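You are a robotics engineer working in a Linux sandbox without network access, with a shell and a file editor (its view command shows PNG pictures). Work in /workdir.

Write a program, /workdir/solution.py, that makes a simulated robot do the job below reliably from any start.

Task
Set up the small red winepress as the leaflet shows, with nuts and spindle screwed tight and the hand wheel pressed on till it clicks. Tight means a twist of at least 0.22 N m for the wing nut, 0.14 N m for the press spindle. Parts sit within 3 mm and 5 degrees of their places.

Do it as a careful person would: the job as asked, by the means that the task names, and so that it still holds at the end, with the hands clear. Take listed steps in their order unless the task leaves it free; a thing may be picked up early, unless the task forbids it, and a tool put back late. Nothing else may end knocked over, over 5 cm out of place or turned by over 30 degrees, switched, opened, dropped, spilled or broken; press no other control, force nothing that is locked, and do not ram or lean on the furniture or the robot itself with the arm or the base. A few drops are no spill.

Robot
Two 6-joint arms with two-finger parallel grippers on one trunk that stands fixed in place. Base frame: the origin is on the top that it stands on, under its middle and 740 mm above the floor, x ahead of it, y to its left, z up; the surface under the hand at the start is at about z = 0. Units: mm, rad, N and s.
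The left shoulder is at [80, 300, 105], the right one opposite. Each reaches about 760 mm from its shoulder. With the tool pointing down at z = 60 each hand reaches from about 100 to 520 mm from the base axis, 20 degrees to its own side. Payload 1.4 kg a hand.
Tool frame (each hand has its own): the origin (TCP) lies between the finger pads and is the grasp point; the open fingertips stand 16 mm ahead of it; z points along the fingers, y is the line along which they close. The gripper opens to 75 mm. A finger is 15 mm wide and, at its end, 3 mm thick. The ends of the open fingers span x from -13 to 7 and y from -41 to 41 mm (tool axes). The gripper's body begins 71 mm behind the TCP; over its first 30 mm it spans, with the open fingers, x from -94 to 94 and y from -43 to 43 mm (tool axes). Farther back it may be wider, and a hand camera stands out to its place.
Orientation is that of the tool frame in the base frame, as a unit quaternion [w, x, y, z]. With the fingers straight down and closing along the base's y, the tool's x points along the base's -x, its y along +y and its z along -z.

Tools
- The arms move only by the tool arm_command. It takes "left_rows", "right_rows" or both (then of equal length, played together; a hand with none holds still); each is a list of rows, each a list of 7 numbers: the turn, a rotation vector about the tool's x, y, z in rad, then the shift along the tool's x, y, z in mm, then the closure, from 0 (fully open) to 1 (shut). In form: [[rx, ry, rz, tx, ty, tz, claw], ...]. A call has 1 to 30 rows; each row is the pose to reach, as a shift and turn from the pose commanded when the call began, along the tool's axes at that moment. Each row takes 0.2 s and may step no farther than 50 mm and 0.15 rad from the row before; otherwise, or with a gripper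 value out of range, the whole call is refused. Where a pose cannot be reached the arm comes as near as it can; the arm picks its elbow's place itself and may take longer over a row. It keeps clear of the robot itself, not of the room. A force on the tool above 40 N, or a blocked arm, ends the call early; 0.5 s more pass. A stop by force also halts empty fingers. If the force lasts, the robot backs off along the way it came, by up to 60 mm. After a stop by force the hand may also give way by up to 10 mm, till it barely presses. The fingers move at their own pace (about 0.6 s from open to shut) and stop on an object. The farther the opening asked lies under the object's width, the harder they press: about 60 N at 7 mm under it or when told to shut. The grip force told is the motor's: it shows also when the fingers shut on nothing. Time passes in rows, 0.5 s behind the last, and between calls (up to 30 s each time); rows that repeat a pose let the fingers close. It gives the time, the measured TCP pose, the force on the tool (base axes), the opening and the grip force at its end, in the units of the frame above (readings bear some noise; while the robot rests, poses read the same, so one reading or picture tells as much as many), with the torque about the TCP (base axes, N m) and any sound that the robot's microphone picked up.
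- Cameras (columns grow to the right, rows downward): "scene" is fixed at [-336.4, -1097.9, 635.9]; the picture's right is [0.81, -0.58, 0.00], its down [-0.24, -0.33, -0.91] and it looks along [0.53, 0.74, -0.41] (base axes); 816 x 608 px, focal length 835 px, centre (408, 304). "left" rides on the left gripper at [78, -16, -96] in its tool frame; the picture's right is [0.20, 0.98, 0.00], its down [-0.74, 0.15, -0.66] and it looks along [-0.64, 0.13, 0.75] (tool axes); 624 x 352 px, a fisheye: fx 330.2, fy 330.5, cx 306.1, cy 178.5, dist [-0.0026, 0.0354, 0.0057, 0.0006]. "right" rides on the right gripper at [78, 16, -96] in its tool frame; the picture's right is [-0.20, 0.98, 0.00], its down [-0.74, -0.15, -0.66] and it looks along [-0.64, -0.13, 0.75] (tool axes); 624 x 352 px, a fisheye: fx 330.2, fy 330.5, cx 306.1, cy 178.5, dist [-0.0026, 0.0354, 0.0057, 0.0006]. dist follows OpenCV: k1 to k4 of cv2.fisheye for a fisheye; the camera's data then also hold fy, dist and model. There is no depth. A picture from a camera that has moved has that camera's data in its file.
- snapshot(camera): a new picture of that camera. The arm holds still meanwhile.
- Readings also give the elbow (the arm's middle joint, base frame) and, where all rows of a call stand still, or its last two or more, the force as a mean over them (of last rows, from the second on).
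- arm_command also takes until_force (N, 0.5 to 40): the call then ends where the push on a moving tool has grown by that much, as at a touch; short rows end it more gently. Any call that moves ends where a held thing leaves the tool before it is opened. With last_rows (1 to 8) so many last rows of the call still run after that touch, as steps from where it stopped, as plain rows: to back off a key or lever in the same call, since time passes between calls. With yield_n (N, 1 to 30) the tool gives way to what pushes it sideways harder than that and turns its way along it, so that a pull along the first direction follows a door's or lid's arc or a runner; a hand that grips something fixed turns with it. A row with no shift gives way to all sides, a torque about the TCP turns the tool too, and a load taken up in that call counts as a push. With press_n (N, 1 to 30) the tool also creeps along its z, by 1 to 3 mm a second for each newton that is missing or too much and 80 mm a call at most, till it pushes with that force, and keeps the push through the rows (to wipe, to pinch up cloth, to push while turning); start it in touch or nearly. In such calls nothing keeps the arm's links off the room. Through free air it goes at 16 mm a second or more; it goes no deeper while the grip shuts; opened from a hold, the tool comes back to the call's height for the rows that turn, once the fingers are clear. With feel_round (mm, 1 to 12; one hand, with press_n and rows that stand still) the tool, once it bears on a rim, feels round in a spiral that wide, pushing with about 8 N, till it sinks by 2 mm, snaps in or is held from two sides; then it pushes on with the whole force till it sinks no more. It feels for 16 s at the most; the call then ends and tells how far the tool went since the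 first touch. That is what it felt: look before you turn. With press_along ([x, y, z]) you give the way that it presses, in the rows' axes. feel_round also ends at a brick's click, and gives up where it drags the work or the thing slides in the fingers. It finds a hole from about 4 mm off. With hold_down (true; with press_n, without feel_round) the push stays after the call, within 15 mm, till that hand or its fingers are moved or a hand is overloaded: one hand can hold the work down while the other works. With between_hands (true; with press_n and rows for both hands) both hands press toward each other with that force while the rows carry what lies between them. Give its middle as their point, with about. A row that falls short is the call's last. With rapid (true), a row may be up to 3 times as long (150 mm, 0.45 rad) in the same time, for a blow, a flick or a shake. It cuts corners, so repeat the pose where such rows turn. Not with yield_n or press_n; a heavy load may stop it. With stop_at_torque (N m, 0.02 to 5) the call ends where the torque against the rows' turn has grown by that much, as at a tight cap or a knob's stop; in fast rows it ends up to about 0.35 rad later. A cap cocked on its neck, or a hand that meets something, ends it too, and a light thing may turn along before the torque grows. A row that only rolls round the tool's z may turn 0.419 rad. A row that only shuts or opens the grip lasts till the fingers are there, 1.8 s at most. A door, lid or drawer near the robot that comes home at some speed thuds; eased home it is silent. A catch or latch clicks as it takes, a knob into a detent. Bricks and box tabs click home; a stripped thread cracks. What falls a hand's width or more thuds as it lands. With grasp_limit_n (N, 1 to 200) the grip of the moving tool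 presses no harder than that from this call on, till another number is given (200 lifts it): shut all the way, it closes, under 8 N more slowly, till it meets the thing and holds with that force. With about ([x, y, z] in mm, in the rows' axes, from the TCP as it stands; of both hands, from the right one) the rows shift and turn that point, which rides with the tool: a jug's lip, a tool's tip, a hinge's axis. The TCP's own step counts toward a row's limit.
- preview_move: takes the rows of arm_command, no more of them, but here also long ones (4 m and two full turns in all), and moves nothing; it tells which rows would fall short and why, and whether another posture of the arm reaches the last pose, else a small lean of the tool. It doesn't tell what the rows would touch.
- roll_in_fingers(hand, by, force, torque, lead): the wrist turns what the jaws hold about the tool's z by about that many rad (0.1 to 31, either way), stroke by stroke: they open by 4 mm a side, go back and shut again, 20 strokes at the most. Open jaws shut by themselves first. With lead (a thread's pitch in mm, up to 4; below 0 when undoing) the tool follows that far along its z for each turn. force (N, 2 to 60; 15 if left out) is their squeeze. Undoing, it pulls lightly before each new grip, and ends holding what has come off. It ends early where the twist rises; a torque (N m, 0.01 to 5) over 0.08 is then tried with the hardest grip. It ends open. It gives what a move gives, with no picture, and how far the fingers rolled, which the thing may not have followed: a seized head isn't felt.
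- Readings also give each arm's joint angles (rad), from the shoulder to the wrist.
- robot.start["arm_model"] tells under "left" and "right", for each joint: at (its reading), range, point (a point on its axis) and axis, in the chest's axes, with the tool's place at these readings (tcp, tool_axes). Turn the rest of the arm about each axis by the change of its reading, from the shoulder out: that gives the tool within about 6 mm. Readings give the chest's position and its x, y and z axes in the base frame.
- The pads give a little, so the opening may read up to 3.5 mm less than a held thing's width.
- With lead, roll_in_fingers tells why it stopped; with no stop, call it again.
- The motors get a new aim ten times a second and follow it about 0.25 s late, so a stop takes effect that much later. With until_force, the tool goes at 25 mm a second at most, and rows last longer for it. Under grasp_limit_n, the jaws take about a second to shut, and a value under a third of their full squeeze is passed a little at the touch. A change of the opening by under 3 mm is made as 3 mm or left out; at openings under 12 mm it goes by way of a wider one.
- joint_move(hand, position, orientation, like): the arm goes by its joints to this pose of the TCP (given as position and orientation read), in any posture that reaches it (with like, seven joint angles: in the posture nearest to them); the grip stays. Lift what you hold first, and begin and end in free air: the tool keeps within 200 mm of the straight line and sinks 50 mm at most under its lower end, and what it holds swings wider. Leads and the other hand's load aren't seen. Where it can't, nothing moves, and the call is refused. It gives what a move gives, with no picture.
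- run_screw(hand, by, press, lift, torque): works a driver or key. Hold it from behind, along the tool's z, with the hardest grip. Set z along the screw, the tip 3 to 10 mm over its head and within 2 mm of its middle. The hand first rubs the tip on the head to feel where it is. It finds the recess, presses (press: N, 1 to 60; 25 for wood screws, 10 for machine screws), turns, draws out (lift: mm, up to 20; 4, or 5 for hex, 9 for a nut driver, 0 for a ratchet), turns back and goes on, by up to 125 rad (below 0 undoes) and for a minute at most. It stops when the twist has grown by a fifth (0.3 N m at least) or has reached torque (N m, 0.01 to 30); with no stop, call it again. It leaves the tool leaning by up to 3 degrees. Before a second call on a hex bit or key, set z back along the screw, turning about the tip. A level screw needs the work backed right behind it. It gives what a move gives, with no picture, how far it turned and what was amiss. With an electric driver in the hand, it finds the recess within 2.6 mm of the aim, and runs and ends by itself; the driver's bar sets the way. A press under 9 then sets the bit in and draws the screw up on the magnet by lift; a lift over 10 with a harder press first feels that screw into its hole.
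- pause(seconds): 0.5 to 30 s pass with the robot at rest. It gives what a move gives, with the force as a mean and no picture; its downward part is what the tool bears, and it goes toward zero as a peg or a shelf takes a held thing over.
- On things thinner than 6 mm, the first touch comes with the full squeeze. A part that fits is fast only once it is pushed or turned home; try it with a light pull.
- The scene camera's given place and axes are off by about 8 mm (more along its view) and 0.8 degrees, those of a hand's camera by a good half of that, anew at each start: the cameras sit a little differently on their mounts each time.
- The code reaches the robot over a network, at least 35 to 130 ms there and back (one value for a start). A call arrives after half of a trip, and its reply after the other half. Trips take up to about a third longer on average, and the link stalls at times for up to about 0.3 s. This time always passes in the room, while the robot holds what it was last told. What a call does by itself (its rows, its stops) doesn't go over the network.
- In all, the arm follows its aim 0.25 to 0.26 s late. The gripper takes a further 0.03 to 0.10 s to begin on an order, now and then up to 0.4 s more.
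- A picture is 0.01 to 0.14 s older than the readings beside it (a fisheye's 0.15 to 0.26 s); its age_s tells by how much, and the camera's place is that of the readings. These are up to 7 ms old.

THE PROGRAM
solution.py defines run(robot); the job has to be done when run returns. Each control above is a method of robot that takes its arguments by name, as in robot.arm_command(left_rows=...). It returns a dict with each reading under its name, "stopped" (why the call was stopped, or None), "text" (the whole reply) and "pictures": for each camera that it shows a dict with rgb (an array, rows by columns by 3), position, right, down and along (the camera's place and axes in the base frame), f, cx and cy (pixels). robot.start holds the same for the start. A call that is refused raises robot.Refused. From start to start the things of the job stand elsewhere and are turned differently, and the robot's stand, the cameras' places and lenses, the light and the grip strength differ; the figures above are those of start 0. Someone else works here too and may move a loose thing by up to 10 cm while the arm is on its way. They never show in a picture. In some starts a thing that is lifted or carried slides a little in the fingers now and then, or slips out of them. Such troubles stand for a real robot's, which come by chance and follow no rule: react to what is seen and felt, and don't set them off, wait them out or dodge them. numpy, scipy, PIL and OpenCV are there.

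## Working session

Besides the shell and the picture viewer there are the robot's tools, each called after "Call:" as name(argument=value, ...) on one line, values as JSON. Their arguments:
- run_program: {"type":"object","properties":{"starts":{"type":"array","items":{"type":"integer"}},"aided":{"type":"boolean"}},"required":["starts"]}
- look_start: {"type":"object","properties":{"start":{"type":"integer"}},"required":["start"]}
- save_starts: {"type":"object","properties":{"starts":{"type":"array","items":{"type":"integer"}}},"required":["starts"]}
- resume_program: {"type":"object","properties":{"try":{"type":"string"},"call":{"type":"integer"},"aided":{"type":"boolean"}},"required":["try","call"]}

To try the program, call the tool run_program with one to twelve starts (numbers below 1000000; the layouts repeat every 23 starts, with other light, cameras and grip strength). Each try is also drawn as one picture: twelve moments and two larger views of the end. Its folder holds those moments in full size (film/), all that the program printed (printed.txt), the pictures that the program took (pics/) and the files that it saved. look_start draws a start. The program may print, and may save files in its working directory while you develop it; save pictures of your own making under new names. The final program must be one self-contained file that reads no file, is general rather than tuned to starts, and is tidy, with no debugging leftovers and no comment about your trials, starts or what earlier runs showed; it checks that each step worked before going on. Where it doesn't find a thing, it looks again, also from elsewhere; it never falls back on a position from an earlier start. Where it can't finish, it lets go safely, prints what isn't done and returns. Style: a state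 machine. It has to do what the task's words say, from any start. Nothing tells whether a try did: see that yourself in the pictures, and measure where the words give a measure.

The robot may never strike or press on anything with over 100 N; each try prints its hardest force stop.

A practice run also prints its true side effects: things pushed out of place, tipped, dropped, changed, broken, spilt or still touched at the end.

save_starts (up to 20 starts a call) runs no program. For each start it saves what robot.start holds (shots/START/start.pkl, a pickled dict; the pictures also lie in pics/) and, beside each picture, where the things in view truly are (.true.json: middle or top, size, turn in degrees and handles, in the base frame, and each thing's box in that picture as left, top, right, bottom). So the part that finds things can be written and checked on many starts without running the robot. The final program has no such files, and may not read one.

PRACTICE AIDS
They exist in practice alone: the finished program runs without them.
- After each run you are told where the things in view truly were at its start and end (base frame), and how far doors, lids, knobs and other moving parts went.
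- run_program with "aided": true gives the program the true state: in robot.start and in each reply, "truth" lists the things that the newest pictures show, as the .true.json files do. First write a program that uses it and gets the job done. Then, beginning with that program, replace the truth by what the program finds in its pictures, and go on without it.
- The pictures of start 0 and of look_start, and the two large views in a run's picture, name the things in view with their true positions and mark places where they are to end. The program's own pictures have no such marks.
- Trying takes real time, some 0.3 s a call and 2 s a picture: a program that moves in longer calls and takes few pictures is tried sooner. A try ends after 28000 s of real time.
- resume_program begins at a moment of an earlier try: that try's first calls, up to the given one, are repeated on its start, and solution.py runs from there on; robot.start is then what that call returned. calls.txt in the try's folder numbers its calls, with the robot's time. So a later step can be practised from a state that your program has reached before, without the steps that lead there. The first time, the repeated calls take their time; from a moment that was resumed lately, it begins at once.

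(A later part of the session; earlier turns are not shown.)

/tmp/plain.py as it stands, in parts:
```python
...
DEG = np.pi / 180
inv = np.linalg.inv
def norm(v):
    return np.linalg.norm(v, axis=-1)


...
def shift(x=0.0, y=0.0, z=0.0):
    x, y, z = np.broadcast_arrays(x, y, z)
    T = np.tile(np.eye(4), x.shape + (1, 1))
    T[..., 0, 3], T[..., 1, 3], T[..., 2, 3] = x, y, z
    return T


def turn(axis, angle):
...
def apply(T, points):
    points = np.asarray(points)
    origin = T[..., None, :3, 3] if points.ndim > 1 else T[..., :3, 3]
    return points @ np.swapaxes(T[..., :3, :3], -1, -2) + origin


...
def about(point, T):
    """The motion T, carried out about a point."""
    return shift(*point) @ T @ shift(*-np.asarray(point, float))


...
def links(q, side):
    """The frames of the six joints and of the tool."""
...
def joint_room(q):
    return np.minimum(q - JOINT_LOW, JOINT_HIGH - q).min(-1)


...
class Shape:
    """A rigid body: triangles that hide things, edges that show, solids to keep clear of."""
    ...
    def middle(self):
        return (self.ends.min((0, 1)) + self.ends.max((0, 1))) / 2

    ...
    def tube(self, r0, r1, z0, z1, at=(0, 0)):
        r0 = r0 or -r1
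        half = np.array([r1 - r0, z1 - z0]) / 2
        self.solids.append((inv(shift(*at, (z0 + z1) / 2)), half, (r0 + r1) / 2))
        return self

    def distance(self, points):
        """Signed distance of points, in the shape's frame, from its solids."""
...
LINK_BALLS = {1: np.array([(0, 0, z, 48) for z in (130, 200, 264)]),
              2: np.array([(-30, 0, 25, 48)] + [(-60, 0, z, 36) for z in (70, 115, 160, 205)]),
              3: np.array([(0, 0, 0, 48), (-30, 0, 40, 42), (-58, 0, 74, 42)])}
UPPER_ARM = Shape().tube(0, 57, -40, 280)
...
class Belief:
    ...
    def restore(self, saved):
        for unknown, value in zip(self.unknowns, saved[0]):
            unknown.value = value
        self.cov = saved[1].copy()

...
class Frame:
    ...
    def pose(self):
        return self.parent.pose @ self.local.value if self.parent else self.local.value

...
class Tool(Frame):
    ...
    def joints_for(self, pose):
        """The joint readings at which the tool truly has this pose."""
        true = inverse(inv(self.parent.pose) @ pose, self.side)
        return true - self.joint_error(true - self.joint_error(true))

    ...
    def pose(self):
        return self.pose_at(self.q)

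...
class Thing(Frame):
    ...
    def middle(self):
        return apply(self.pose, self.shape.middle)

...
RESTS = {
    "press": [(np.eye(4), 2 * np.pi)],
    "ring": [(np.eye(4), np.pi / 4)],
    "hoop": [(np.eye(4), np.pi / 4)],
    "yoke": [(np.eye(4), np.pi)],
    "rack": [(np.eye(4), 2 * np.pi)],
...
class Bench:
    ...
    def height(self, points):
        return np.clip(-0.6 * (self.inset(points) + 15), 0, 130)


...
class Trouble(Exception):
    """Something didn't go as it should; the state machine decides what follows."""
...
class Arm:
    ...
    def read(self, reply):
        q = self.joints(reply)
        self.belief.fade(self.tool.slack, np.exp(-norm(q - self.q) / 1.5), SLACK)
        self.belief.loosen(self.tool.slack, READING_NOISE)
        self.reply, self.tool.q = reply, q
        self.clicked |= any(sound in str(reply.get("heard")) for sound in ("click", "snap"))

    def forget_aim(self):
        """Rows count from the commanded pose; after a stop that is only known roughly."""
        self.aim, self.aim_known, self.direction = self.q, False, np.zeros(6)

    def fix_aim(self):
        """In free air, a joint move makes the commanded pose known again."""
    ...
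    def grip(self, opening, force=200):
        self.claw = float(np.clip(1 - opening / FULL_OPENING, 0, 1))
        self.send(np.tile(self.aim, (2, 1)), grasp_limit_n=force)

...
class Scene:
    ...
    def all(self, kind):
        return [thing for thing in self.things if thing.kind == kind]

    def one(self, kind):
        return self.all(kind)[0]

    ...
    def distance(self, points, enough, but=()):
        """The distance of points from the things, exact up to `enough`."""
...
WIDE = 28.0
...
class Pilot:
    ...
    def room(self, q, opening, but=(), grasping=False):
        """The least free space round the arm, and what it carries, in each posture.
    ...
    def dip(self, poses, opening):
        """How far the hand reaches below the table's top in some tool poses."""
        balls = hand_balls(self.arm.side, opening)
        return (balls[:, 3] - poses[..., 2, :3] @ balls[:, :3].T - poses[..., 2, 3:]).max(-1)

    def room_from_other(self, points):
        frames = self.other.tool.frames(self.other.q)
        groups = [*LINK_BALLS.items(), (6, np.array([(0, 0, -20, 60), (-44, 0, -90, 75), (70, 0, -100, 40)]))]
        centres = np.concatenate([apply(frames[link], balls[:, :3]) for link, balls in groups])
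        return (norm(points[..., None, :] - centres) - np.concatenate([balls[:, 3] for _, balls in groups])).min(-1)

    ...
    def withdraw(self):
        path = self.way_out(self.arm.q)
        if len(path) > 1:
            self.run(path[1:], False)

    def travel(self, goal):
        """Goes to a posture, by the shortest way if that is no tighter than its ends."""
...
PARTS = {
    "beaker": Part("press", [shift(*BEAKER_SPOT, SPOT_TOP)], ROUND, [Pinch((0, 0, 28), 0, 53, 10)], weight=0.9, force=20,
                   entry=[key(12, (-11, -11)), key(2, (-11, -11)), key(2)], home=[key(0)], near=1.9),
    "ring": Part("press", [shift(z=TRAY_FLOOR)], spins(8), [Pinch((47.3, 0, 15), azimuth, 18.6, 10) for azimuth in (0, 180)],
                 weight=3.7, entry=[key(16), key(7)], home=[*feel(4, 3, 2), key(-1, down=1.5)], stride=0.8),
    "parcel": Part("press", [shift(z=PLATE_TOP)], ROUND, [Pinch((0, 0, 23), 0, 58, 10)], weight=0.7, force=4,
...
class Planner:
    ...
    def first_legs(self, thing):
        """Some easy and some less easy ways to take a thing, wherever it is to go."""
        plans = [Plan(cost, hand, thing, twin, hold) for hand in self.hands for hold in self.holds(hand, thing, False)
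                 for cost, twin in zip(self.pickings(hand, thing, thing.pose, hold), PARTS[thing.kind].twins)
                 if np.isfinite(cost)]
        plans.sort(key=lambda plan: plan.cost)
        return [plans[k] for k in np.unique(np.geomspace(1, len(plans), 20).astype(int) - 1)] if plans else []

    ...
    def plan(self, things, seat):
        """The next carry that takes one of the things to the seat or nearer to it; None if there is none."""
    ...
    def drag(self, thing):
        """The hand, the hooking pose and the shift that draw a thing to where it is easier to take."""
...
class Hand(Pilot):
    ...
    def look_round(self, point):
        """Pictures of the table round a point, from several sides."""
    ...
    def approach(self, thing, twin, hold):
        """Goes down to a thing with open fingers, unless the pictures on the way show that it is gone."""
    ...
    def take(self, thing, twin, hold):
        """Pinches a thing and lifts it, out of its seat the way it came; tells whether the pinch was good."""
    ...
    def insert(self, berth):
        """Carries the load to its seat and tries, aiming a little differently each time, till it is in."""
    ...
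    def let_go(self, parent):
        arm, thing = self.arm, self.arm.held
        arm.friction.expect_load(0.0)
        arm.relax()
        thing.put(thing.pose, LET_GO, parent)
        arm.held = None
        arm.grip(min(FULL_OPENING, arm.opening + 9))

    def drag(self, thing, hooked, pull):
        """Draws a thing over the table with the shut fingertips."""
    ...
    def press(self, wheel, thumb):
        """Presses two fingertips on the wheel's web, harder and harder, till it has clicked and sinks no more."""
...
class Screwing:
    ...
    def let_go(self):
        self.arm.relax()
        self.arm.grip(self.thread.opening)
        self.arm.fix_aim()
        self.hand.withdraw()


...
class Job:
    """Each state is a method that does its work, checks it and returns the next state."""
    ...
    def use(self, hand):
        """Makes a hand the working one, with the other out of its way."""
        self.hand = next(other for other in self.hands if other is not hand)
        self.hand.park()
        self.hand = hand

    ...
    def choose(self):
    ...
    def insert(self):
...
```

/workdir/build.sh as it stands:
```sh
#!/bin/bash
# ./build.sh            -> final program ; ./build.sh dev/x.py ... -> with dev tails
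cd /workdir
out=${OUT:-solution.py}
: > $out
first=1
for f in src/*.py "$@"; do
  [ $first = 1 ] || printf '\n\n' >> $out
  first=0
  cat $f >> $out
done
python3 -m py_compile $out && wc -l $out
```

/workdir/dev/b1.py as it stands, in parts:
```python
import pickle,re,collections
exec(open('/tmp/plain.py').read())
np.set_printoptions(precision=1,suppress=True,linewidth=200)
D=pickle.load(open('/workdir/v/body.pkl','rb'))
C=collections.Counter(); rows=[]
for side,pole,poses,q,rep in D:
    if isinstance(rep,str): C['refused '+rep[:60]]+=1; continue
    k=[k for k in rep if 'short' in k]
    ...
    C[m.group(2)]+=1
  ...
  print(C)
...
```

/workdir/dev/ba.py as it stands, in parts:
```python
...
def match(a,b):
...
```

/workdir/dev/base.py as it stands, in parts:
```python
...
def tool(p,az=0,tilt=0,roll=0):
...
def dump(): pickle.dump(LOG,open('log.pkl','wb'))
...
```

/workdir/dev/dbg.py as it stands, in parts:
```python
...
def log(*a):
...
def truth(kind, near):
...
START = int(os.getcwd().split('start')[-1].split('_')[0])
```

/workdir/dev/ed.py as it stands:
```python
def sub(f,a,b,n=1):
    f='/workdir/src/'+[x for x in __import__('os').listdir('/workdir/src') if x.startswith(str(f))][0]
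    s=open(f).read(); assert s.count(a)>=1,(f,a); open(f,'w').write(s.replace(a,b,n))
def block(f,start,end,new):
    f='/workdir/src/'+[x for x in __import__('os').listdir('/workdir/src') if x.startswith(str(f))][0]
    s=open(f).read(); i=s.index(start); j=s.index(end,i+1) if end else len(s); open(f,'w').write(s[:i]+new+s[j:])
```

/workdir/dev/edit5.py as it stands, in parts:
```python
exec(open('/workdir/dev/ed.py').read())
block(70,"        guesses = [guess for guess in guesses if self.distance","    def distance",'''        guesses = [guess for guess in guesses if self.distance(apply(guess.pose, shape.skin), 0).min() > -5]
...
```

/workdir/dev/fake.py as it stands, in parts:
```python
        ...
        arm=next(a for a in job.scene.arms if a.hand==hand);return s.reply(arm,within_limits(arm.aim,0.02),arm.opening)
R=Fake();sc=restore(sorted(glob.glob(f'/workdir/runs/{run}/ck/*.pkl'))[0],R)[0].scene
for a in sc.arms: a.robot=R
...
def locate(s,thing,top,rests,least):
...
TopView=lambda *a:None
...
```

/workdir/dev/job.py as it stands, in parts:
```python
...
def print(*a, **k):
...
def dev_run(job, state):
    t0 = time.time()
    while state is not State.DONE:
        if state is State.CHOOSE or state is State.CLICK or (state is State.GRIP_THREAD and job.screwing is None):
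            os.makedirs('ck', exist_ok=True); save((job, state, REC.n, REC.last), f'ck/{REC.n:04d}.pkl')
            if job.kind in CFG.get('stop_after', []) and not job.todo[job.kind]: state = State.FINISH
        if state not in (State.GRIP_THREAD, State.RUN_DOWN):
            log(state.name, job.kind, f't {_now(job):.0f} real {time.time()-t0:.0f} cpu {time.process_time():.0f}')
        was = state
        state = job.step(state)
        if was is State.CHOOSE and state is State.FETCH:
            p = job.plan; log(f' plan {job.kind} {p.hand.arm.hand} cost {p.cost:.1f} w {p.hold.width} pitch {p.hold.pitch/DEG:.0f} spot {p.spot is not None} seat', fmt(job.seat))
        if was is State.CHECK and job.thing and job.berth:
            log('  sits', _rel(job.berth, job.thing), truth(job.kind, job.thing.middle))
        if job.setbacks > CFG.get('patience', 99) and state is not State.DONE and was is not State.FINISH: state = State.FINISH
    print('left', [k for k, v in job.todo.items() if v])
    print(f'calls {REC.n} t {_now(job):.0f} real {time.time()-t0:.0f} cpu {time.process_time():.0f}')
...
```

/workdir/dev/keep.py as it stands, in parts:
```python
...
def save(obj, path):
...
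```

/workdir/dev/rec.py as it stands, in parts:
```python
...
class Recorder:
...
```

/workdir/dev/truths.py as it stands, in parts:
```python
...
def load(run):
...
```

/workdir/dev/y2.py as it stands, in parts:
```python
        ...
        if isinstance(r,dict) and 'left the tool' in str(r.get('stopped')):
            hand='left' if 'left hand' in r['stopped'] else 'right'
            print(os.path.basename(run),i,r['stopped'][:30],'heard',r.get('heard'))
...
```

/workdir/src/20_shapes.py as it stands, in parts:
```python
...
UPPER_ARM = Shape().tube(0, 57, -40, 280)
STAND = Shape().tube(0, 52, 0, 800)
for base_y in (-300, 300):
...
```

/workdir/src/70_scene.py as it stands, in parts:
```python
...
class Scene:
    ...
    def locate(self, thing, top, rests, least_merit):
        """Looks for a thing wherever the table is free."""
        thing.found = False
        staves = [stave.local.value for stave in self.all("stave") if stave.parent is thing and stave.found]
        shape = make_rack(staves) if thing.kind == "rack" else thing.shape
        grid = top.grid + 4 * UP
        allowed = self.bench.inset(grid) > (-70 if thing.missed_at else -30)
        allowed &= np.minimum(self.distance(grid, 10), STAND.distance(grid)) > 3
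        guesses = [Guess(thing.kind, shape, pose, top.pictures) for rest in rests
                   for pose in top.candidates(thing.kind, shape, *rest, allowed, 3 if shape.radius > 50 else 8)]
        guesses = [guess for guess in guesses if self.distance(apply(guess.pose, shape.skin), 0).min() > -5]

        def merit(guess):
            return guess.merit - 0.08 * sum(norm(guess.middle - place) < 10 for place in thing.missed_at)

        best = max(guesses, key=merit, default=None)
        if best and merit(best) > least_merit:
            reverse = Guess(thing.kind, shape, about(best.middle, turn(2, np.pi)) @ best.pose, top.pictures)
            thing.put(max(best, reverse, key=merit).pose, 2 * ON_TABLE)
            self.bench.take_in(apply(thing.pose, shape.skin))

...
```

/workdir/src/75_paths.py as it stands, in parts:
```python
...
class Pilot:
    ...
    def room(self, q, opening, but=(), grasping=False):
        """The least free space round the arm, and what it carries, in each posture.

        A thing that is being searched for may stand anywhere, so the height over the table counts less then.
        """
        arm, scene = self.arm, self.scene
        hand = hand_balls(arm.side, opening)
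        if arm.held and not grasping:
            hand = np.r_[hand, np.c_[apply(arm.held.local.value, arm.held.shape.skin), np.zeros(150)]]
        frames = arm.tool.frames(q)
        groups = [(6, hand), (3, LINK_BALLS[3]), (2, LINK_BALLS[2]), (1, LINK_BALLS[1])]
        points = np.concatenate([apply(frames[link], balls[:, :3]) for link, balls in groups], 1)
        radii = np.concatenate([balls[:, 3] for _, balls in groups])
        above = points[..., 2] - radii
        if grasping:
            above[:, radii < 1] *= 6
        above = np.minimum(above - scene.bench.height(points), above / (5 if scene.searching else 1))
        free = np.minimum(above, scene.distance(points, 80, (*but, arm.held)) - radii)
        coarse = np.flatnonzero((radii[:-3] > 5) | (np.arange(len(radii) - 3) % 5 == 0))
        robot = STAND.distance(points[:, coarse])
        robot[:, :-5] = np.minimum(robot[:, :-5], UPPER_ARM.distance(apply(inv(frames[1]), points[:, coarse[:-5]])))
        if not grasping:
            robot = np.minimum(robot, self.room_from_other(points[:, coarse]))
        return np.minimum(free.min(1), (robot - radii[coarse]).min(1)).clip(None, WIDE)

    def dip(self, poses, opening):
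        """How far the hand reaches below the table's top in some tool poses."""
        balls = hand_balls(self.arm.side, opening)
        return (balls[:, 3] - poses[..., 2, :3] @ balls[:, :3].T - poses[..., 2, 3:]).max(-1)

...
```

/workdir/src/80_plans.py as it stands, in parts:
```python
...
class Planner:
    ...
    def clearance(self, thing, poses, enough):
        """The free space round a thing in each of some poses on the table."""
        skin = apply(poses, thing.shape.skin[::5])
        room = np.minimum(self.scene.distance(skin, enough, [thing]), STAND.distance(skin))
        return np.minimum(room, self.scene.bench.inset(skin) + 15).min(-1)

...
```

```bash
cd /workdir; python3 - <<'E'
exec(open('/workdir/dev/ed.py').read())
block(20,'STAND = Shape().tube(0, 52, 0, 800)',None,'''

def stand_distance(points):
    """The distance of points from the zones round the trunk and the arms' feet, which the robot won't enter."""
    x, aside, z = points[..., 0], np.abs(np.abs(points[..., 1]) - 300), points[..., 2]
    trunk = norm(points[..., :2]) - np.interp(z, (80, 130), (64, 52))
    feet = np.maximum(np.hypot(x - 60, (aside - 70).clip(0)) - 55, z - 65)
    return np.minimum(np.minimum(trunk, feet), np.maximum(np.hypot(x - 60, aside) - 58, z - 150))
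''')
sub(70,'STAND.distance(grid)','stand_distance(grid)')
sub(80,'STAND.distance(skin)','stand_distance(skin)')
block(75,'        frames = arm.tool.frames(q)\n        groups','    def dip(','''        groups = [(6, hand), (3, LINK_BALLS[3]), (2, LINK_BALLS[2]), (1, LINK_BALLS[1])]
        as_read = links(q, arm.side)
        points, own = (np.concatenate([apply(frames[link], balls[:, :3]) for link, balls in groups], 1)
                       for frames in (arm.tool.frames(q), as_read))
        radii = np.concatenate([balls[:, 3] for _, balls in groups])
        above = points[..., 2] - radii
        if grasping:
            above[:, radii < 1] *= 6
        above = np.minimum(above - scene.bench.height(points), above / (5 if scene.searching else 1))
        free = np.minimum(scene.distance(points, 80, (*but, arm.held)), np.c_[stand_distance(own[:, :-3]), [[80] * 3] * len(q)])
        free = np.minimum(above, free - radii)
        coarse = np.flatnonzero((radii[:-3] > 5) | (np.arange(len(radii) - 3) % 5 == 0))
        robot = np.full((len(q), len(coarse)), 99.0) if grasping else self.room_from_other(points[:, coarse])
        robot[:, :-5] = np.minimum(robot[:, :-5], UPPER_ARM.distance(apply(inv(as_read[1]), own[:, coarse[:-5]])))
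        return np.minimum(free.min(1), (robot - radii[coarse]).min(1)).clip(None, WIDE)

''')
E
cat > dev/b6.py <<'E'
exec(open('/workdir/dev/load.py').read())
run,n=sys.argv[1],int(sys.argv[2])
job,state,_,_=restore(f'/workdir/runs/{run}/ck/{n:04d}.pkl',None)
t=time.time(); st=job.choose(); p=job.plan
print(st,time.time()-t, job.thing.middle)
if p: print(p.hand.arm.hand,p.cost,p.hold.width,p.hold.pitch/DEG,p.spot is not None,(p.thing.pose@p.twin@p.hold.pose)[:3])
else:
    d=job.planner.drag(job.thing); print(d and (d[0].arm.hand,d[1][:3],d[2]))
E
export OMP_NUM_THREADS=1 OPENBLAS_NUM_THREADS=1; python3 dev/b6.py 022_start6 642
```

```text
State.DRAG 1.5015952587127686 [ 117.58 -402.88    8.4 ]
('right', array([[  -1.  ,   -0.08,    0.05,  133.17],
       [  -0.07,    0.96,    0.25, -379.45],
       [  -0.07,    0.25,   -0.97,   19.12]]), array([ -61.39, -103.11,    0.  ]))
```

```bash
cd /workdir; python3 - <<'E'
exec(open('/workdir/dev/ed.py').read())
block(75,'        free = np.minimum(scene.distance(points, 80','    def dip(','''        coarse = np.flatnonzero((radii[:-3] > 5) | (np.arange(len(radii) - 3) % 5 == 0))
        rooms = [above, scene.distance(points, 80, (*but, arm.held)) - radii, stand_distance(own[:, :-3]) - radii[:-3],
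                 UPPER_ARM.distance(apply(inv(as_read[1]), own[:, coarse[:-5]])) - radii[coarse[:-5]]]
        if not grasping:
            rooms.append(self.room_from_other(points[:, coarse]) - radii[coarse])
        return np.concatenate(rooms, 1).min(1).clip(None, WIDE)

''')
E
cat > dev/b7.py <<'E'
exec(open('/workdir/dev/load.py').read())
import re,os
for run in sys.argv[1:]:
    cks=sorted(glob.glob(f'/workdir/runs/{run}/ck/*.pkl'))
    if not cks: continue
    job,state,_,_=restore(cks[0],None); sc=job.scene
    for t in sc.things:
        if t.kind in PARTS and t.known and t.kind!='stave' and stand_distance(t.middle)<110+t.shape.radius/2:
            for u in sc.things: u.keep=(u.found,u.parent,u.local.value)
            # everything before it is out of the way
            order=list(PARTS)
            for u in sc.things:
                if u.kind in order and order.index(u.kind)<order.index(t.kind):
                    k=sc.all(u.kind).index(u); part=PARTS[u.kind]; u.parent=sc.one(part.base); u.local.value=part.seats[k]
            t0=time.time(); p=job.planner.plan([t],PARTS[t.kind].seats[0])
            print(run,t.kind,t.middle.round(),'d',round(float(stand_distance(t.middle))),(p.hand.arm.hand,round(p.cost,1),p.hold.width,round(p.hold.pitch/DEG),p.spot is not None) if p else ('DRAG',job.planner.drag(t) is not None),round(time.time()-t0,1),flush=True)
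            for u in sc.things: u.found,u.parent,u.local.value=u.keep
E
export OMP_NUM_THREADS=1 OPENBLAS_NUM_THREADS=1; (timeout 500 python3 dev/b7.py 018_start{0,1,13,21,3,7,9} 021_start{12,15,16,17} > /tmp/a1.txt 2>&1 &  timeout 500 python3 dev/b7.py 021_start{2,4,8} 022_start{10,11,14,18,19,20,22,5,6} > /tmp/a2.txt 2>&1; wait); cat /tmp/a1.txt /tmp/a2.txt
```

```text
Traceback (most recent call last):
  File "/workdir/dev/b7.py", line 15, in <module>
    t0=time.time(); p=job.planner.plan([t],PARTS[t.kind].seats[0])
                      ~~~~~~~~~~~~~~~~^^^^^^^^^^^^^^^^^^^^^^^^^^^^
  File "/workdir/src/80_plans.py", line 164, in plan
    endings = self.endings(things[0], seat)
  File "/workdir/src/80_plans.py", line 81, in endings
    endings = [(hand, hold, self.seatings(hand, thing, hold.pose, hold.width, seat).min() + 0.75 * hold.pitch ** 2)
                            ~~~~~~~~~~~~~^^^^^^^^^^^^^^^^^^^^^^^^^^^^^^^^^^^^^^^^^^
  File "/workdir/src/80_plans.py", line 57, in seatings
    return self.strain(hand, poses, width + 8, thing, lenient)
           ~~~~~~~~~~~^^^^^^^^^^^^^^^^^^^^^^^^^^^^^^^^^^^^^^^^
  File "/workdir/src/80_plans.py", line 40, in strain
    room = hand.room(q[reached].reshape(-1, 6), opening, [thing], True) + 2 * lenient
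           ~~~~~~~~~^^^^^^^^^^^^^^^^^^^^^^^^^^^^^^^^^^^^^^^^^^^^^^^^^^^
  File "/workdir/src/75_paths.py", line 45, in room
    above = np.minimum(above - scene.bench.height(points), above / (5 if scene.searching else 1))
                                                                         ^^^^^^^^^^^^^^^
AttributeError: 'Scene' object has no attribute 'searching'
021_start4 beaker [ 203. -306.   20.] d 85 ('right', np.float64(1.7), 53, -25, False) 1.2
021_start8 nut [ 233. -350.    8.] d 118 ('right', np.float64(3.1), 37.6, -45, False) 1.3
022_start10 beaker [ 201. -376.   20.] d 86 ('right', np.float64(1.1), 53, 10, False) 0.9
022_start11 yoke [202.   9.   7.] d 138 ('right', np.float64(2.4), 27.8, -25, False) 0.6
022_start14 plunger [115.  67.  33.] d 69 ('left', np.float64(1.3), 27.8, 25, False) 0.5
022_start18 spindle [ 92. 360.  11.] d -23 ('DRAG', False) 12.1
022_start18 beaker [ 214. -319.   20.] d 97 ('right', np.float64(1.1), 53, 10, False) 1.0
022_start19 yoke [171.  62.   7.] d 118 ('left', np.float64(0.5), 27.8, 5, True) 2.4
022_start19 beaker [ 197. -403.   20.] d 86 ('right', np.float64(1.2), 53, -10, False) 0.9
022_start20 beaker [ 199. -309.   20.] d 81 ('right', np.float64(1.9), 53, -15, False) 1.1
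022_start20 parcel [ 153. -420.   18.] d 50 ('right', np.float64(2.3), 58, 5, False) 1.0
022_start22 yoke [140.  98.   7.] d 99 ('left', np.float64(3.1), 27.8, 40, False) 0.6
022_start22 nut [ 188. -266.    8.] d 73 ('right', np.float64(0.6), 18, -5, True) 5.8
022_start5 yoke [220.  -4.   7.] d 156 ('right', np.float64(3.1), 27.8, -30, False) 0.5
022_start5 beaker [ 193. -385.   20.] d 79 ('right', np.float64(1.2), 53, -15, False) 0.8
022_start6 nut [ 117. -403.    8.] d 11 ('DRAG', True) 9.6
022_start6 parcel [ 163. -254.   18.] d 48 ('left', np.float64(3.8), 58, 40, False) 0.8
```

```bash
cd /workdir; cat > dev/b8.py <<'E'
__name__='x'; exec(open('/workdir/dev/b1.py').read())
from scipy.optimize import least_squares
B=[(s,p,(P[k]+P[k-1])/2,(q[k]+q[k-1])/2) for s,p,P,q,k,w in rows if k and 'body' in w and not p]
T=np.array([b[2] for b in B]); S=np.array([b[0] for b in B]); Q=np.array([b[3] for b in B])
F1=np.array([links(q,s)[1] for q,s in zip(Q,S)]); F0=np.array([links(q,s)[0] for q,s in zip(Q,S)])
def seg(p,a,b):
    t=(((p-a)*(b-a)).sum(-1)/((b-a)**2).sum(-1)).clip(0,1); return norm(p-a-t[...,None]*(b-a))
N=3
def model(v,T=T,S=S,F1=F1,F0=F0,parts=False):
    x0,z0,L,R,R1,u0,R0,h0=v[:8]; C=v[8:].reshape(N,7); u=np.linspace(0,1,9)[:,None,None]
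    P=(C[:,:3]*(1-u)+C[:,3:6]*u).reshape(-1,3); r=np.tile(C[:,6],9)
    W=apply(T,P); c=np.c_[x0+0*S,300*S,z0+0*S][:,None]
    d1=seg(W,c-[0,L,0],c+[0,L,0])-R-r
    d2=seg(W,apply(F1,[0,0,u0])[:,None],apply(F1,[0,0,264.])[:,None])-R1-r
    d3=seg(W,apply(F0,[0,0,0.])[:,None],apply(F0,[0,0,h0])[:,None])-R0-r
    d=np.stack([d1.min(1),d2.min(1),d3.min(1)],1)
    return d if parts else d.min(1)
if __name__!='y':
  best=None; rnd=np.random.default_rng(0)
  for it in range(14):
    v0=np.r_[55,35,65,40,30,0,30,80, -5,0,0,-30,0,-50,25, -44,-20,-80,-44,20,-80,35, 0,0,-60,0,0,-10,20]+rnd.normal(0,10,8+7*N)
    r=least_squares(lambda v:np.r_[model(v),0.01*(v-v0)],v0,loss='soft_l1',f_scale=3,max_nfev=60)
    print(round(r.cost),np.percentile(np.abs(model(r.x)),[50,90,99]),r.x.round(),flush=True)
    if best is None or r.cost<best.cost: best=r
  pickle.dump(best.x,open('/workdir/v/guard.pkl','wb'))
E
export OMP_NUM_THREADS=1 OPENBLAS_NUM_THREADS=1; timeout 500 python3 dev/b8.py
```

```text
4862 [ 3.2 12.8 27.5] [  63.   45.   70.   33.   38.   -4.   28.   71.   -8.  -33.  -36.  -62.  -36.  -63.   35.  -64.   56.  -57.   87.  -12. -126.   19.    1.   60.  -66.    1.   37.    9.   13.]
5624 [ 4.1 14.5 25.4] [  67.   39.   82.   34.   50.    2.   34.   73.  -26.    5.  -61.  -63.    0.  -61.   57.  -25.    4.  -45.   84.  -10. -130.   11.  -19.  -23.  -62.  -19.    4.  -12.   41.]
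5550 [ 4.  14.5 25.9] [  66.   41.   80.   25.   40.    5.   33.   77.   -2.   33.    3.  -51.    0.  -43.   21.  -27.   -8.  -65.  -28.    7.  -63.   67.   86.   -5. -133.   -9.  -35.    3.   18.]
6080 [ 4.1 16.  31.5] [  66.   40.   80.   41.   53.   -2.   23.   82.  -22.    1.  -54.  -42.   -2.  -61.   54.  -46.  -31.  -71.  -81.   42.  -61.   14.   87.   -6. -132.   -8.  -33.    5.    4.]
9213 [ 6.3 20.2 36. ] [  67.   42.   76.   39.   53.   23.   31.   66.   -5.  -33.  -10.  -27.   -6.  -60.   15.  -52.   -2.  -57.   22.    1. -127.   54.  -24.   12.  -57.   -5.   28.  -10.   19.]
6526 [ 5.  16.  26.6] [  64.   46.   78.   35.   48.    6.   31.   72.  -10.   -0.  -15.  -27.   -1.  -62.    1.   80.   -6. -129.  -53.  -54.  -66.   15.  -27.   11.  -64.  -22.   -0.  -37.   55.]
9164 [ 6.4 19.2 37. ] [  67.   44.   75.   29.   41.   15.   28.   70.   -7.  -37.  -23.   -5.   29.  -10.   29.  -66.    4.  -56.   29.    1. -125.   61.  -13.   -6.  -65.    6.   -7.  -16.    4.]
6767 [ 4.6 17.3 31.5] [  65.   38.   78.   37.   17.   -5.   63.  107.   -0.  -36.    8.  -32.    6.  -50.    4.  -23.   -0.  -59.  -49.   -1.  -61.   60.   94.  -12. -116.   -3.   37.   10.    5.]
5243 [ 3.5 13.4 26.2] [  63.   44.   72.   35.   41.   -2.   -1.   69.   -2.   31.    9.   -1.   55.  -65.   15.  -27.   -6.  -52.  -62.    3.  -61.   62.   84.  -11. -126. -100.   20.  -19.   18.]
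5556 [ 4.  14.4 26.7] [  66.   41.   78.   32.   45.    2.   28.   66.   -3.   36.    3.  -38.  -13.  -60.   14.  -28.  -11.  -65.  -28.    9.  -63.   58.   87.   -5. -133.   -7.  -37.   -0.   12.]
5360 [ 3.9 14.2 27.1] [  66.   40.   80.   31.   46.    7.   27.   83.    4.  -38.   11.  -24.    6.  -88.    7.  -28.  -11.  -64.  -27.   10.  -62.   59.   90.  -12. -140.   -6.   39.    6.   11.]
5376 [ 3.9 13.7 26.7] [  66.   39.   78.   34.   47.    3.   29.   84.   -4.   35.    4.  -27.  -15.  -44.   13.  -24.   -1.  -62.  -54.    0.  -63.   63.   86.   -6. -133.  -10.  -34.    4.   11.]
5216 [ 3.8 13.7 24.5] [  63.   43.   74.   34.   43.    0.   37.   80.   -2.   37.    3.    0.  -39.   -5.   14.  -55.   -0.  -61.  -28.    3.  -63.   64.   86.   -1. -128.   -8.  -56.  -62.   13.]
5241 [ 3.7 14.2 28. ] [  66.   39.   79.   28.   42.    4.   13.   72.    2.  -38.   12.  -31.    9.  -52.   11.  -26.   -0.  -61.  -53.    1.  -63.   69.   88.  -12. -137.   -7.   37.    5.   16.]
```

```bash
cd /workdir; grep -h "STOPPED" runs/0{14,15,16,17,18,19,20,21,22}_*/dev.txt | sed 's/.*arm_command//; s/row [0-9]*/row N/; s/left hand/H/; s/right hand/H/' | cut -c1-200 | sort | uniq -c | sort -rn | head; cat > dev/d1.py <<'E'
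import sys,glob,os,re,numpy as np; sys.path.insert(0,'/workdir/dev')
from truths import load
for d in sorted(glob.glob('/workdir/runs/0[12]*')):
    if not os.path.exists(d+'/dev.txt'): continue
    txt=open(d+'/dev.txt').read()
    ev=[(int(m.group(1)),m.group(2)) for m in re.finditer(r'\[(\d+)\] PRINT (?:STOPPED.*(left the)|.*dropped on purpose|.*slipped out)',txt)]
    if not ev: continue
    L=load(os.path.basename(d)); off=0
    lines=txt.split('\n')
    for n,w in ev:
        kind=[l.split()[2] for l in lines if re.match(r'\[\d+\] (INSERT|FETCH|SET_DOWN) ',l) and int(l[1:l.index(']')])<=n][-1]
        loc=[l for l in lines if ' locate ' in l and int(l[1:l.index(']')])>=n][:1]
        print(os.path.basename(d),n,'slip' if w else 'other',kind,loc)
E
python3 dev/d1.py | cut -c1-220
```

```text
     43  stopped in row N (H): the torque grew by the amount asked; the commanded pose is now the measured one
     11  stopped in row N (H): the held thing left the tool; the commanded pose is now the measured one
021_start10 341 slip hoop ['[351]  locate hoop True [557.58 317.78   8.5 ] z axis [0. 0. 1.] ([561.0, 313.0, 9.0], 103.0, 0)']
021_start10 1361 slip spindle []
021_start15 1169 slip wheel ['[1180]  locate wheel True [429.02  31.72   7.  ] z axis [0. 0. 1.] None']
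021_start8 366 slip stave ['[394]  locate stave False [ 312.22 -160.8   100.1 ] z axis [0.12 0.08 0.99] ([304.0, -155.0, 101.0], -139.0, 0)']
022_start10 922 slip wheel ['[934]  locate wheel True [ 316.   -456.17    7.  ] z axis [0. 0. 1.] None']
022_start10 945 slip wheel ['[960]  locate wheel False [ 497.36 -351.05   29.08] z axis [-0.01 -0.    1.  ] None']
022_start10 947 other wheel ['[960]  locate wheel False [ 497.36 -351.05   29.08] z axis [-0.01 -0.    1.  ] None']
022_start14 807 slip nut []
022_start19 101 slip parcel ['[114]  locate parcel False [ 527.72 -490.95   38.89] z axis [-0.01 -0.    1.  ] ([483.0, -244.0, 18.0], -164.0, 0)']
022_start19 103 other parcel ['[114]  locate parcel False [ 527.72 -490.95   38.89] z axis [-0.01 -0.    1.  ] ([483.0, -244.0, 18.0], -164.0, 0)']
022_start20 390 slip yoke ['[401]  locate yoke True [269.02  66.89   7.  ] z axis [0. 0. 1.] ([292.0, 67.0, 7.0], -2.0, 0)']
022_start22 897 slip nut ['[912]  locate nut False [356.38 -21.05 192.15] z axis [ 0. -0.  1.] ([353.0, -20.0, 191.0], 168.0, 0)']
022_start5 205 slip stave ['[215]  locate stave True [206.48 -60.1    6.  ] z axis [-0.01 -1.    0.  ] ([337.0, -30.0, 14.0], -56.0, 85)']grep: runs/017_*/dev.txt: No such file or directory
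```

```bash
cd /workdir; cat > dev/lab.py <<'E'
# dev tail: drops things on purpose on their way to the press and records the search pictures
ORDER = ['stave', 'nut', 'wheel', 'plunger', 'stave', 'spindle', 'beaker', 'stave', 'hoop', 'nut', 'parcel', 'yoke', 'stave', 'ring', 'wheel', 'spindle', 'plunger', 'stave']
HEIGHT = dict(stave=89, nut=201, wheel=250, plunger=160, spindle=185, beaker=19, hoop=157, parcel=86, yoke=200, ring=72)
def run(robot):
    robot = Recorder(robot); job = Job(robot); sc = job.scene; rnd = np.random.default_rng(START); t0 = time.time()
    keep = {}
    survey = Scene.survey
    def survey2(s): keep['p'] = survey(s); return keep['p']
    Scene.survey = survey2
    job.survey(); os.makedirs('ck', exist_ok=True)
    save([(p.rgb, p.eye.pose, p.eye.local.value, p.opening, p.wood, p.focal, p.centre, p.lens) for p in keep['p']], 'survey.pkl')
    for kind in ORDER[START % 3:] + ORDER[:START % 3]:
        if time.time() - t0 > 1350: break
        try:
            things = [t for t in sc.all(kind) if t.known and not t.seated]
            if not things: continue
            thing = things[rnd.integers(len(things))]; sc.searching = False
            legs = job.planner.first_legs(thing)
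            if not legs: log('no legs', kind); continue
            plan = legs[0]; job.thing = thing; job.kind = kind; job.use(plan.hand); hand = plan.hand; arm = hand.arm
            if not (hand.approach(thing, plan.twin, plan.hold) and hand.take(thing, plan.twin, plan.hold)):
                log('not taken', kind); hand.withdraw(); thing.found = False; continue
            goals = []
            for k in range(300):
                target = sc.press.pose[:3, 3] + (rnd.normal(0, 45, 3) * [1, 1, 0] if kind != 'beaker' else [-90, -90, 0])
                u = rnd.uniform(0.5, 1); p = thing.middle * (1 - u) + target * u; p[2] = HEIGHT[kind] + thing.shape.middle[2] + rnd.uniform(0, 60)
                pose = shift(*p - thing.middle) @ about(thing.middle, turn(2, rnd.uniform(-1, 1)) @ turn(1, -rnd.uniform(0, 0.5) * (k > 150))) @ arm.pose
                q = arm.tool.joints_for(pose)
                if joint_room(q) > 0.05 and hand.room(q[None], arm.opening)[0] > 10: goals.append(q); break
            if not goals: goals = [arm.q]
            real = arm.robot
            class Dropper:
                Refused = real.Refused
                def __getattr__(_, n): return getattr(real, n)
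                def arm_command(_, **k):
                    rows = k[arm.hand + '_rows']
                    if len(rows) < 9: return real.arm_command(**k)
                    rows = rows[:int(rnd.uniform(0.5, 1) * len(rows))]
                    for r in rows[-2:]: r[6] = 0.0
                    arm.robot = real; arm.read(real.arm_command(**{arm.hand + '_rows': rows}, grasp_limit_n=200)); arm.forget_aim()
                    raise Trouble('dropped on purpose')
            arm.robot = Dropper()
            try: hand.travel(goals[0])
            except Trouble: pass
            arm.robot = real; arm.grip(75); at = thing.middle; hand.let_go(None); thing.found = False; thing.missed_at = [at]
            sc.searching = True; hand.withdraw(); arm.fix_aim()
            place = at * [1, 1, 0]; job.use(min(job.hands, key=lambda h: norm(place - h.arm.base)))
            REC.truths = []
            pictures = job.hand.look_round(place)
            truths = list(REC.truths)
            save((job, sc.things.index(thing), at, [(p.rgb, p.eye.pose, p.eye.local.value, p.opening, p.wood, p.focal, p.centre, p.lens) for p in pictures], truths), f'ck/{REC.n:04d}.pkl')
            sc.locate(thing, TopView(pictures, place[:2] + [[-200], [200]]), RESTS[kind], 0.3)
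            log('LAB', kind, 'from', at, 'found', thing.found, thing.middle, thing.pose[:3, 2], truth(kind, at))
            if kind == 'stave': thing.seated = True; thing.parent = None
        except Trouble as e:
            log('trouble', kind, e)
            try:
                if job.hand.arm.held: job.hand.let_go(None); thing.found = False
                job.hand.withdraw(); job.hand.arm.fix_aim()
            except Trouble: pass
        except Exception:
            print('CRASH', traceback.format_exc()[-700:]); break
E
./build.sh dev/rec.py dev/keep.py dev/dbg.py dev/job.py dev/lab.py; cat dev/fake.py
```

```text
2898 solution.py
# smoke test: an ideal robot and blind trust instead of pictures.  fake.py RUN [seed] [chaos]
exec(open('/workdir/dev/load.py').read())
run=sys.argv[1];rng=np.random.default_rng(int(sys.argv[2]) if len(sys.argv)>2 else 0);chaos=float(sys.argv[3]) if len(sys.argv)>3 else 0
class Fake:
    class Refused(Exception): pass
    n=0;rows=0;twist=0;strokes=0
    def reply(s,arm,q,opening,stopped=None):
        s.n+=1;j=q*[-arm.side,1,1,1,-arm.side,-arm.side]+[0,0,0,0,np.pi/2,0]
        return {arm.hand+'_joint angles':np.insert(j,2,0).tolist(),arm.hand+'_opening':opening,arm.hand+'_ft_torque':[0,0,s.twist],'stopped':stopped,'heard':'click' if state is State.CLICK else None}
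    def arm_command(s,**k):
        arm=next(a for a in job.scene.arms if a.hand+'_rows' in k);rows=np.array(k[arm.hand+'_rows']);s.rows+=len(rows)
        assert len(rows)<=30 and np.isfinite(rows).all()
        aim=inverse(forward(arm.aim,arm.side)@motion(rows[-1,[3,4,5,0,1,2]]),arm.side)
        q=aim-arm.friction.lead(aim,arm.direction);opening=75*(1-rows[-1,6]);stopped=None
        if state is State.CLICK and opening<40 and arm.tool.pose_at(q)[2,3]<job.thing.pose[2,3]+15: q=arm.q
        if opening==0:
            if state in (State.GRIP_THREAD,State.RUN_DOWN,State.TIGHTEN): opening=arm.opening if arm.opening<40 and state is not State.GRIP_THREAD else s.width()
            elif arm.held: opening=arm.opening
            elif state is State.FETCH: opening=job.plan.hold.width
        s.twist=0
        if state in (State.RUN_DOWN,State.TIGHTEN) and job.screwing.strokes>2: s.twist=0.4
        if rng.random()<chaos and state is not State.SURVEY:
            stopped='chaos';q=(q+arm.q)/2
            if arm.held and rng.random()<.5: opening=0;arm.held.was=s.last_pose.get(arm.held)
        return s.reply(arm,q,opening,stopped)
    last_pose={}
    def width(s):
        w=job.screwing;return w.thread.pinches[int(np.argmin([abs(six_vector(inv(w.axis@turn(2,w.bearing)@g)@w.arm.pose)[:3]).sum() for g in w.grips]))].width
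    def joint_move(s,hand,position,orientation):
        arm=next(a for a in job.scene.arms if a.hand==hand);return s.reply(arm,within_limits(arm.aim,0.02),arm.opening)
R=Fake();sc=restore(sorted(glob.glob(f'/workdir/runs/{run}/ck/*.pkl'))[0],R)[0].scene
for a in sc.arms: a.robot=R
_S=Scene;Scene=lambda r:sc;job=Job(R);Scene=_S
def examine(s,arm,thing,doubt,frame=None,instead=None,slides=()):
    if rng.random()<chaos*3: return 0.2
    if instead is not None: thing.local.value=thing.local.value@inv(thing.pose)@instead
    if thing.parent is None: R.last_pose[thing]=thing.pose
    elif thing is arm.held and job.plan.spot is not None: R.last_pose[thing]=job.plan.spot
    return 1.0
Scene.examine=examine
def locate(s,thing,top,rests,least):
    thing.found=False
    if rng.random()<0.7: thing.put(R.last_pose.get(thing,shift(250,-400)@rests[0][0]),ON_TABLE)
Scene.locate=locate
import types
Arm.still_picture=lambda s:types.SimpleNamespace(eye=types.SimpleNamespace(pose=s.eye.pose))
TopView=lambda *a:None
state=State.CHOOSE;t0=time.time();log=[]
while state is not State.DONE:
    if state is State.CHOOSE: log.append('|'+(job.kind or '')[:2])
    elif state not in (State.FETCH,State.INSERT,State.CHECK,State.ADVANCE): log.append(state.name[:4].lower())
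    if state is State.GRIP_THREAD and job.screwing is None: job.thing.put(job.berth.pose(key(5)),ON_THREAD,job.berth.base)
    state=job.step(state)
print(' '.join(log));print(run,'left',[k for k,v in job.todo.items() if v],'calls',R.n,'rows',R.rows,f'{time.time()-t0:.0f}s')
```

Call:
run_program(starts=[101,102,103,104], aided=true)

```text
start 101: the program ran to its end; ended at 785 s after 387 calls; force stops 0; side effects: tp ram was dropped, not set down; tp yoke was dropped, not set down; tp screw was dropped, not set down; tp wheel was dropped, not set down; picture: runs/024_start101/film.png
truly, at the start (base frame, mm): juice beaker middle [402.0, -314.0, 20.0], turned -43.0 degrees; stave ring middle [444.0, 189.0, 11.0], turned -68.0 degrees; oak stave middle [207.0, 317.0, 51.0], turned -65.0 degrees; oak stave middle [226.0, 278.0, 51.0], turned -65.0 degrees; oak stave middle [244.0, 239.0, 51.0], turned -65.0 degrees; oak stave middle [263.0, 200.0, 51.0], turned -65.0 degrees; oak stave middle [260.0, 342.0, 51.0], turned -65.0 degrees; oak stave middle [278.0, 303.0, 51.0], turned -65.0 degrees; oak stave middle [297.0, 264.0, 51.0], turned -65.0 degrees; oak stave middle [315.0, 225.0, 51.0], turned -65.0 degrees; basket hoop middle [556.0, 369.0, 9.0], turned -169.0 degrees; pomace parcel middle [208.0, -377.0, 18.0], turned -172.0 degrees; oak plunger middle [302.0, -308.0, 33.0], turned -97.0 degrees; press yoke middle [362.0, 62.0, 7.0], turned -178.0 degrees; wing nut middle [442.0, -237.0, 9.0], turned -33.0 degrees; wing nut middle [393.0, -496.0, 9.0], turned -22.0 degrees
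truly, at the end (base frame, mm): juice beaker middle [230.0, -181.0, 83.0], turned 9.0 degrees; stave ring middle [301.0, -8.0, 52.0], turned -161.0 degrees; oak stave middle [208.0, 317.0, 51.0], turned -65.0 degrees; oak stave middle [408.0, 77.0, 6.0], turned -171.0 degrees; oak stave middle [244.0, 239.0, 51.0], turned -65.0 degrees; oak stave middle [263.0, 200.0, 51.0], turned -65.0 degrees; oak stave middle [320.0, 163.0, 16.0], turned -38.0 degrees; oak stave middle [369.0, 221.0, 6.0], turned 2.0 degrees; oak stave middle [369.0, 8.0, 12.0], turned -64.0 degrees; oak stave middle [364.0, 132.0, 6.0], turned -157.0 degrees; basket hoop middle [307.0, -13.0, 139.0], turned -171.0 degrees; pomace parcel middle [212.0, -262.0, 19.0], turned -179.0 degrees; oak plunger middle [444.0, -257.0, 25.0], turned -147.0 degrees; press yoke middle [393.0, 12.0, 14.0], turned 132.0 degrees; wing nut middle [444.0, -241.0, 8.0], turned 27.0 degrees; wing nut middle [343.0, -228.0, 15.0], turned -175.0 degrees

start 102: the program ran to its end; ended at 843 s after 405 calls; force stops 0; side effects: tp hoop was dropped, not set down; tp screw was dropped, not set down; tp ram was dropped, not set down; tp wheel was dropped, not set down; picture: runs/024_start102/film.png
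truly, at the start (base frame, mm): juice beaker middle [195.0, -371.0, 20.0], turned 115.0 degrees; stave ring middle [458.0, 171.0, 11.0], turned -81.0 degrees; oak stave middle [214.0, 306.0, 51.0], turned -119.0 degrees; oak stave middle [193.0, 268.0, 51.0], turned -119.0 degrees; oak stave middle [172.0, 230.0, 51.0], turned -119.0 degrees; oak stave middle [152.0, 193.0, 51.0], turned -119.0 degrees; oak stave middle [265.0, 277.0, 51.0], turned -119.0 degrees; oak stave middle [244.0, 240.0, 51.0], turned -119.0 degrees; basket hoop middle [603.0, 296.0, 9.0], turned 95.0 degrees; pomace parcel middle [578.0, -373.0, 18.0], turned 51.0 degrees; oak plunger middle [397.0, -303.0, 33.0], turned -40.0 degrees; press yoke middle [350.0, 50.0, 7.0], turned -178.0 degrees; wing nut middle [479.0, -418.0, 9.0], turned 151.0 degrees; wing nut middle [478.0, -116.0, 9.0], turned -173.0 degrees; press spindle middle [576.0, -281.0, 12.0], turned -87.0 degrees; hand wheel middle [247.0, -470.0, 7.0], turned -156.0 degrees
truly, at the end (base frame, mm): juice beaker middle [205.0, -281.0, 25.0], turned 15.0 degrees; stave ring middle [280.0, 9.0, 34.0], turned -111.0 degrees; oak stave middle [214.0, 305.0, 51.0], turned -119.0 degrees; oak stave middle [127.0, 79.0, 6.0], turned 0.0 degrees; oak stave middle [300.0, -18.0, 13.0], turned 115.0 degrees; oak stave middle [228.0, 103.0, 13.0], turned 68.0 degrees; oak stave middle [265.0, 277.0, 51.0], turned -119.0 degrees; oak stave middle [242.0, -74.0, 13.0], turned -54.0 degrees; oak stave middle [223.0, 202.0, 51.0], turned -119.0 degrees; oak stave middle [260.0, 59.0, 20.0], turned -82.0 degrees; basket hoop middle [457.0, 6.0, 17.0], turned 51.0 degrees; pomace parcel middle [503.0, -324.0, 18.0], turned 77.0 degrees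; oak plunger middle [360.0, -103.0, 94.0], turned 22.0 degrees; press yoke middle [357.0, 64.0, 7.0], turned -176.0 degrees; wing nut middle [543.0, -465.0, 8.0], turned 141.0 degrees; wing nut middle [478.0, -116.0, 9.0], turned -173.0 degrees
[267] STOPPED 267 arm_command stopped in row 5 (left hand): the held thing left the tool; the commanded pose is now the measured one

start 103: the program ran to its end; ended at 748 s after 361 calls; force stops 0; side effects: none; picture: runs/024_start103/film.png
truly, at the start (base frame, mm): juice beaker middle [279.0, -398.0, 20.0], turned 146.0 degrees; stave ring middle [478.0, 96.0, 11.0], turned -89.0 degrees; oak stave middle [313.0, 273.0, 51.0], turned -90.0 degrees; oak stave middle [313.0, 230.0, 51.0], turned -90.0 degrees; oak stave middle [313.0, 187.0, 51.0], turned -90.0 degrees; oak stave middle [313.0, 144.0, 51.0], turned -90.0 degrees; oak stave middle [371.0, 274.0, 51.0], turned -90.0 degrees; oak stave middle [371.0, 231.0, 51.0], turned -90.0 degrees; oak stave middle [371.0, 188.0, 51.0], turned -90.0 degrees; oak stave middle [371.0, 145.0, 51.0], turned -90.0 degrees; basket hoop middle [634.0, 197.0, 9.0], turned -45.0 degrees; pomace parcel middle [205.0, -553.0, 18.0], turned -169.0 degrees; oak plunger middle [567.0, -549.0, 33.0], turned -107.0 degrees; press yoke middle [209.0, 13.0, 7.0], turned 163.0 degrees; wing nut middle [512.0, -147.0, 9.0], turned -16.0 degrees; wing nut middle [582.0, -436.0, 9.0], turned -114.0 degrees
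truly, at the end (base frame, mm): juice beaker middle [273.0, -317.0, 20.0], turned 93.0 degrees; stave ring middle [445.0, -47.0, 18.0], turned -104.0 degrees; oak stave middle [312.0, 273.0, 51.0], turned -90.0 degrees; oak stave middle [265.0, 68.0, 13.0], turned 17.0 degrees; oak stave middle [330.0, 143.0, 71.0], turned -96.0 degrees; oak stave middle [353.0, 5.0, 6.0], turned -33.0 degrees; oak stave middle [382.0, 165.0, 32.0], turned -2.0 degrees; oak stave middle [371.0, 231.0, 51.0], turned -90.0 degrees; oak stave middle [371.0, 188.0, 51.0], turned -90.0 degrees; oak stave middle [455.0, -131.0, 6.0], turned 39.0 degrees; basket hoop middle [573.0, 117.0, 9.0], turned -30.0 degrees; pomace parcel middle [282.0, -422.0, 18.0], turned -151.0 degrees; oak plunger middle [535.0, -392.0, 48.0], turned -127.0 degrees; press yoke middle [271.0, -5.0, 21.0], turned -156.0 degrees; wing nut middle [264.0, -105.0, 15.0], turned -103.0 degrees; wing nut middle [582.0, -436.0, 9.0], turned -114.0 degrees

start 104: the program ran to its end; ended at 766 s after 369 calls; force stops 0; side effects: none; picture: runs/024_start104/film.png
truly, at the start (base frame, mm): juice beaker middle [276.0, -358.0, 20.0], turned 33.0 degrees; stave ring middle [477.0, 191.0, 11.0], turned -84.0 degrees; oak stave middle [287.0, 279.0, 51.0], turned -82.0 degrees; oak stave middle [294.0, 237.0, 51.0], turned -82.0 degrees; oak stave middle [300.0, 194.0, 51.0], turned -82.0 degrees; oak stave middle [306.0, 152.0, 51.0], turned -82.0 degrees; oak stave middle [345.0, 288.0, 51.0], turned -82.0 degrees; oak stave middle [351.0, 245.0, 51.0], turned -82.0 degrees; oak stave middle [357.0, 203.0, 51.0], turned -82.0 degrees; oak stave middle [363.0, 160.0, 51.0], turned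 -82.0 degrees; basket hoop middle [505.0, 346.0, 9.0], turned -84.0 degrees; pomace parcel middle [229.0, -457.0, 18.0], turned 131.0 degrees; oak plunger middle [388.0, -310.0, 33.0], turned -90.0 degrees; press yoke middle [396.0, 74.0, 7.0], turned 11.0 degrees; wing nut middle [484.0, -377.0, 9.0], turned -68.0 degrees; wing nut middle [540.0, -404.0, 9.0], turned 14.0 degrees
truly, at the end (base frame, mm): juice beaker middle [278.0, -284.0, 20.0], turned 34.0 degrees; stave ring middle [465.0, -18.0, 24.0], turned -41.0 degrees; oak stave middle [282.0, -31.0, 13.0], turned -164.0 degrees; oak stave middle [388.0, 108.0, 6.0], turned -71.0 degrees; oak stave middle [295.0, 161.0, 71.0], turned -79.0 degrees; oak stave middle [306.0, 149.0, 51.0], turned -82.0 degrees; oak stave middle [344.0, 289.0, 51.0], turned -81.0 degrees; oak stave middle [305.0, 109.0, 6.0], turned -68.0 degrees; oak stave middle [357.0, 204.0, 51.0], turned -82.0 degrees; oak stave middle [448.0, -33.0, 36.0], turned 74.0 degrees; basket hoop middle [427.0, 55.0, 21.0], turned 173.0 degrees; pomace parcel middle [296.0, -344.0, 18.0], turned 142.0 degrees; oak plunger middle [481.0, -167.0, 25.0], turned 112.0 degrees; press yoke middle [396.0, 74.0, 7.0], turned 11.0 degrees; wing nut middle [489.0, -390.0, 7.0], turned -66.0 degrees; wing nut middle [533.0, -276.0, 7.0], turned -156.0 degrees
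```

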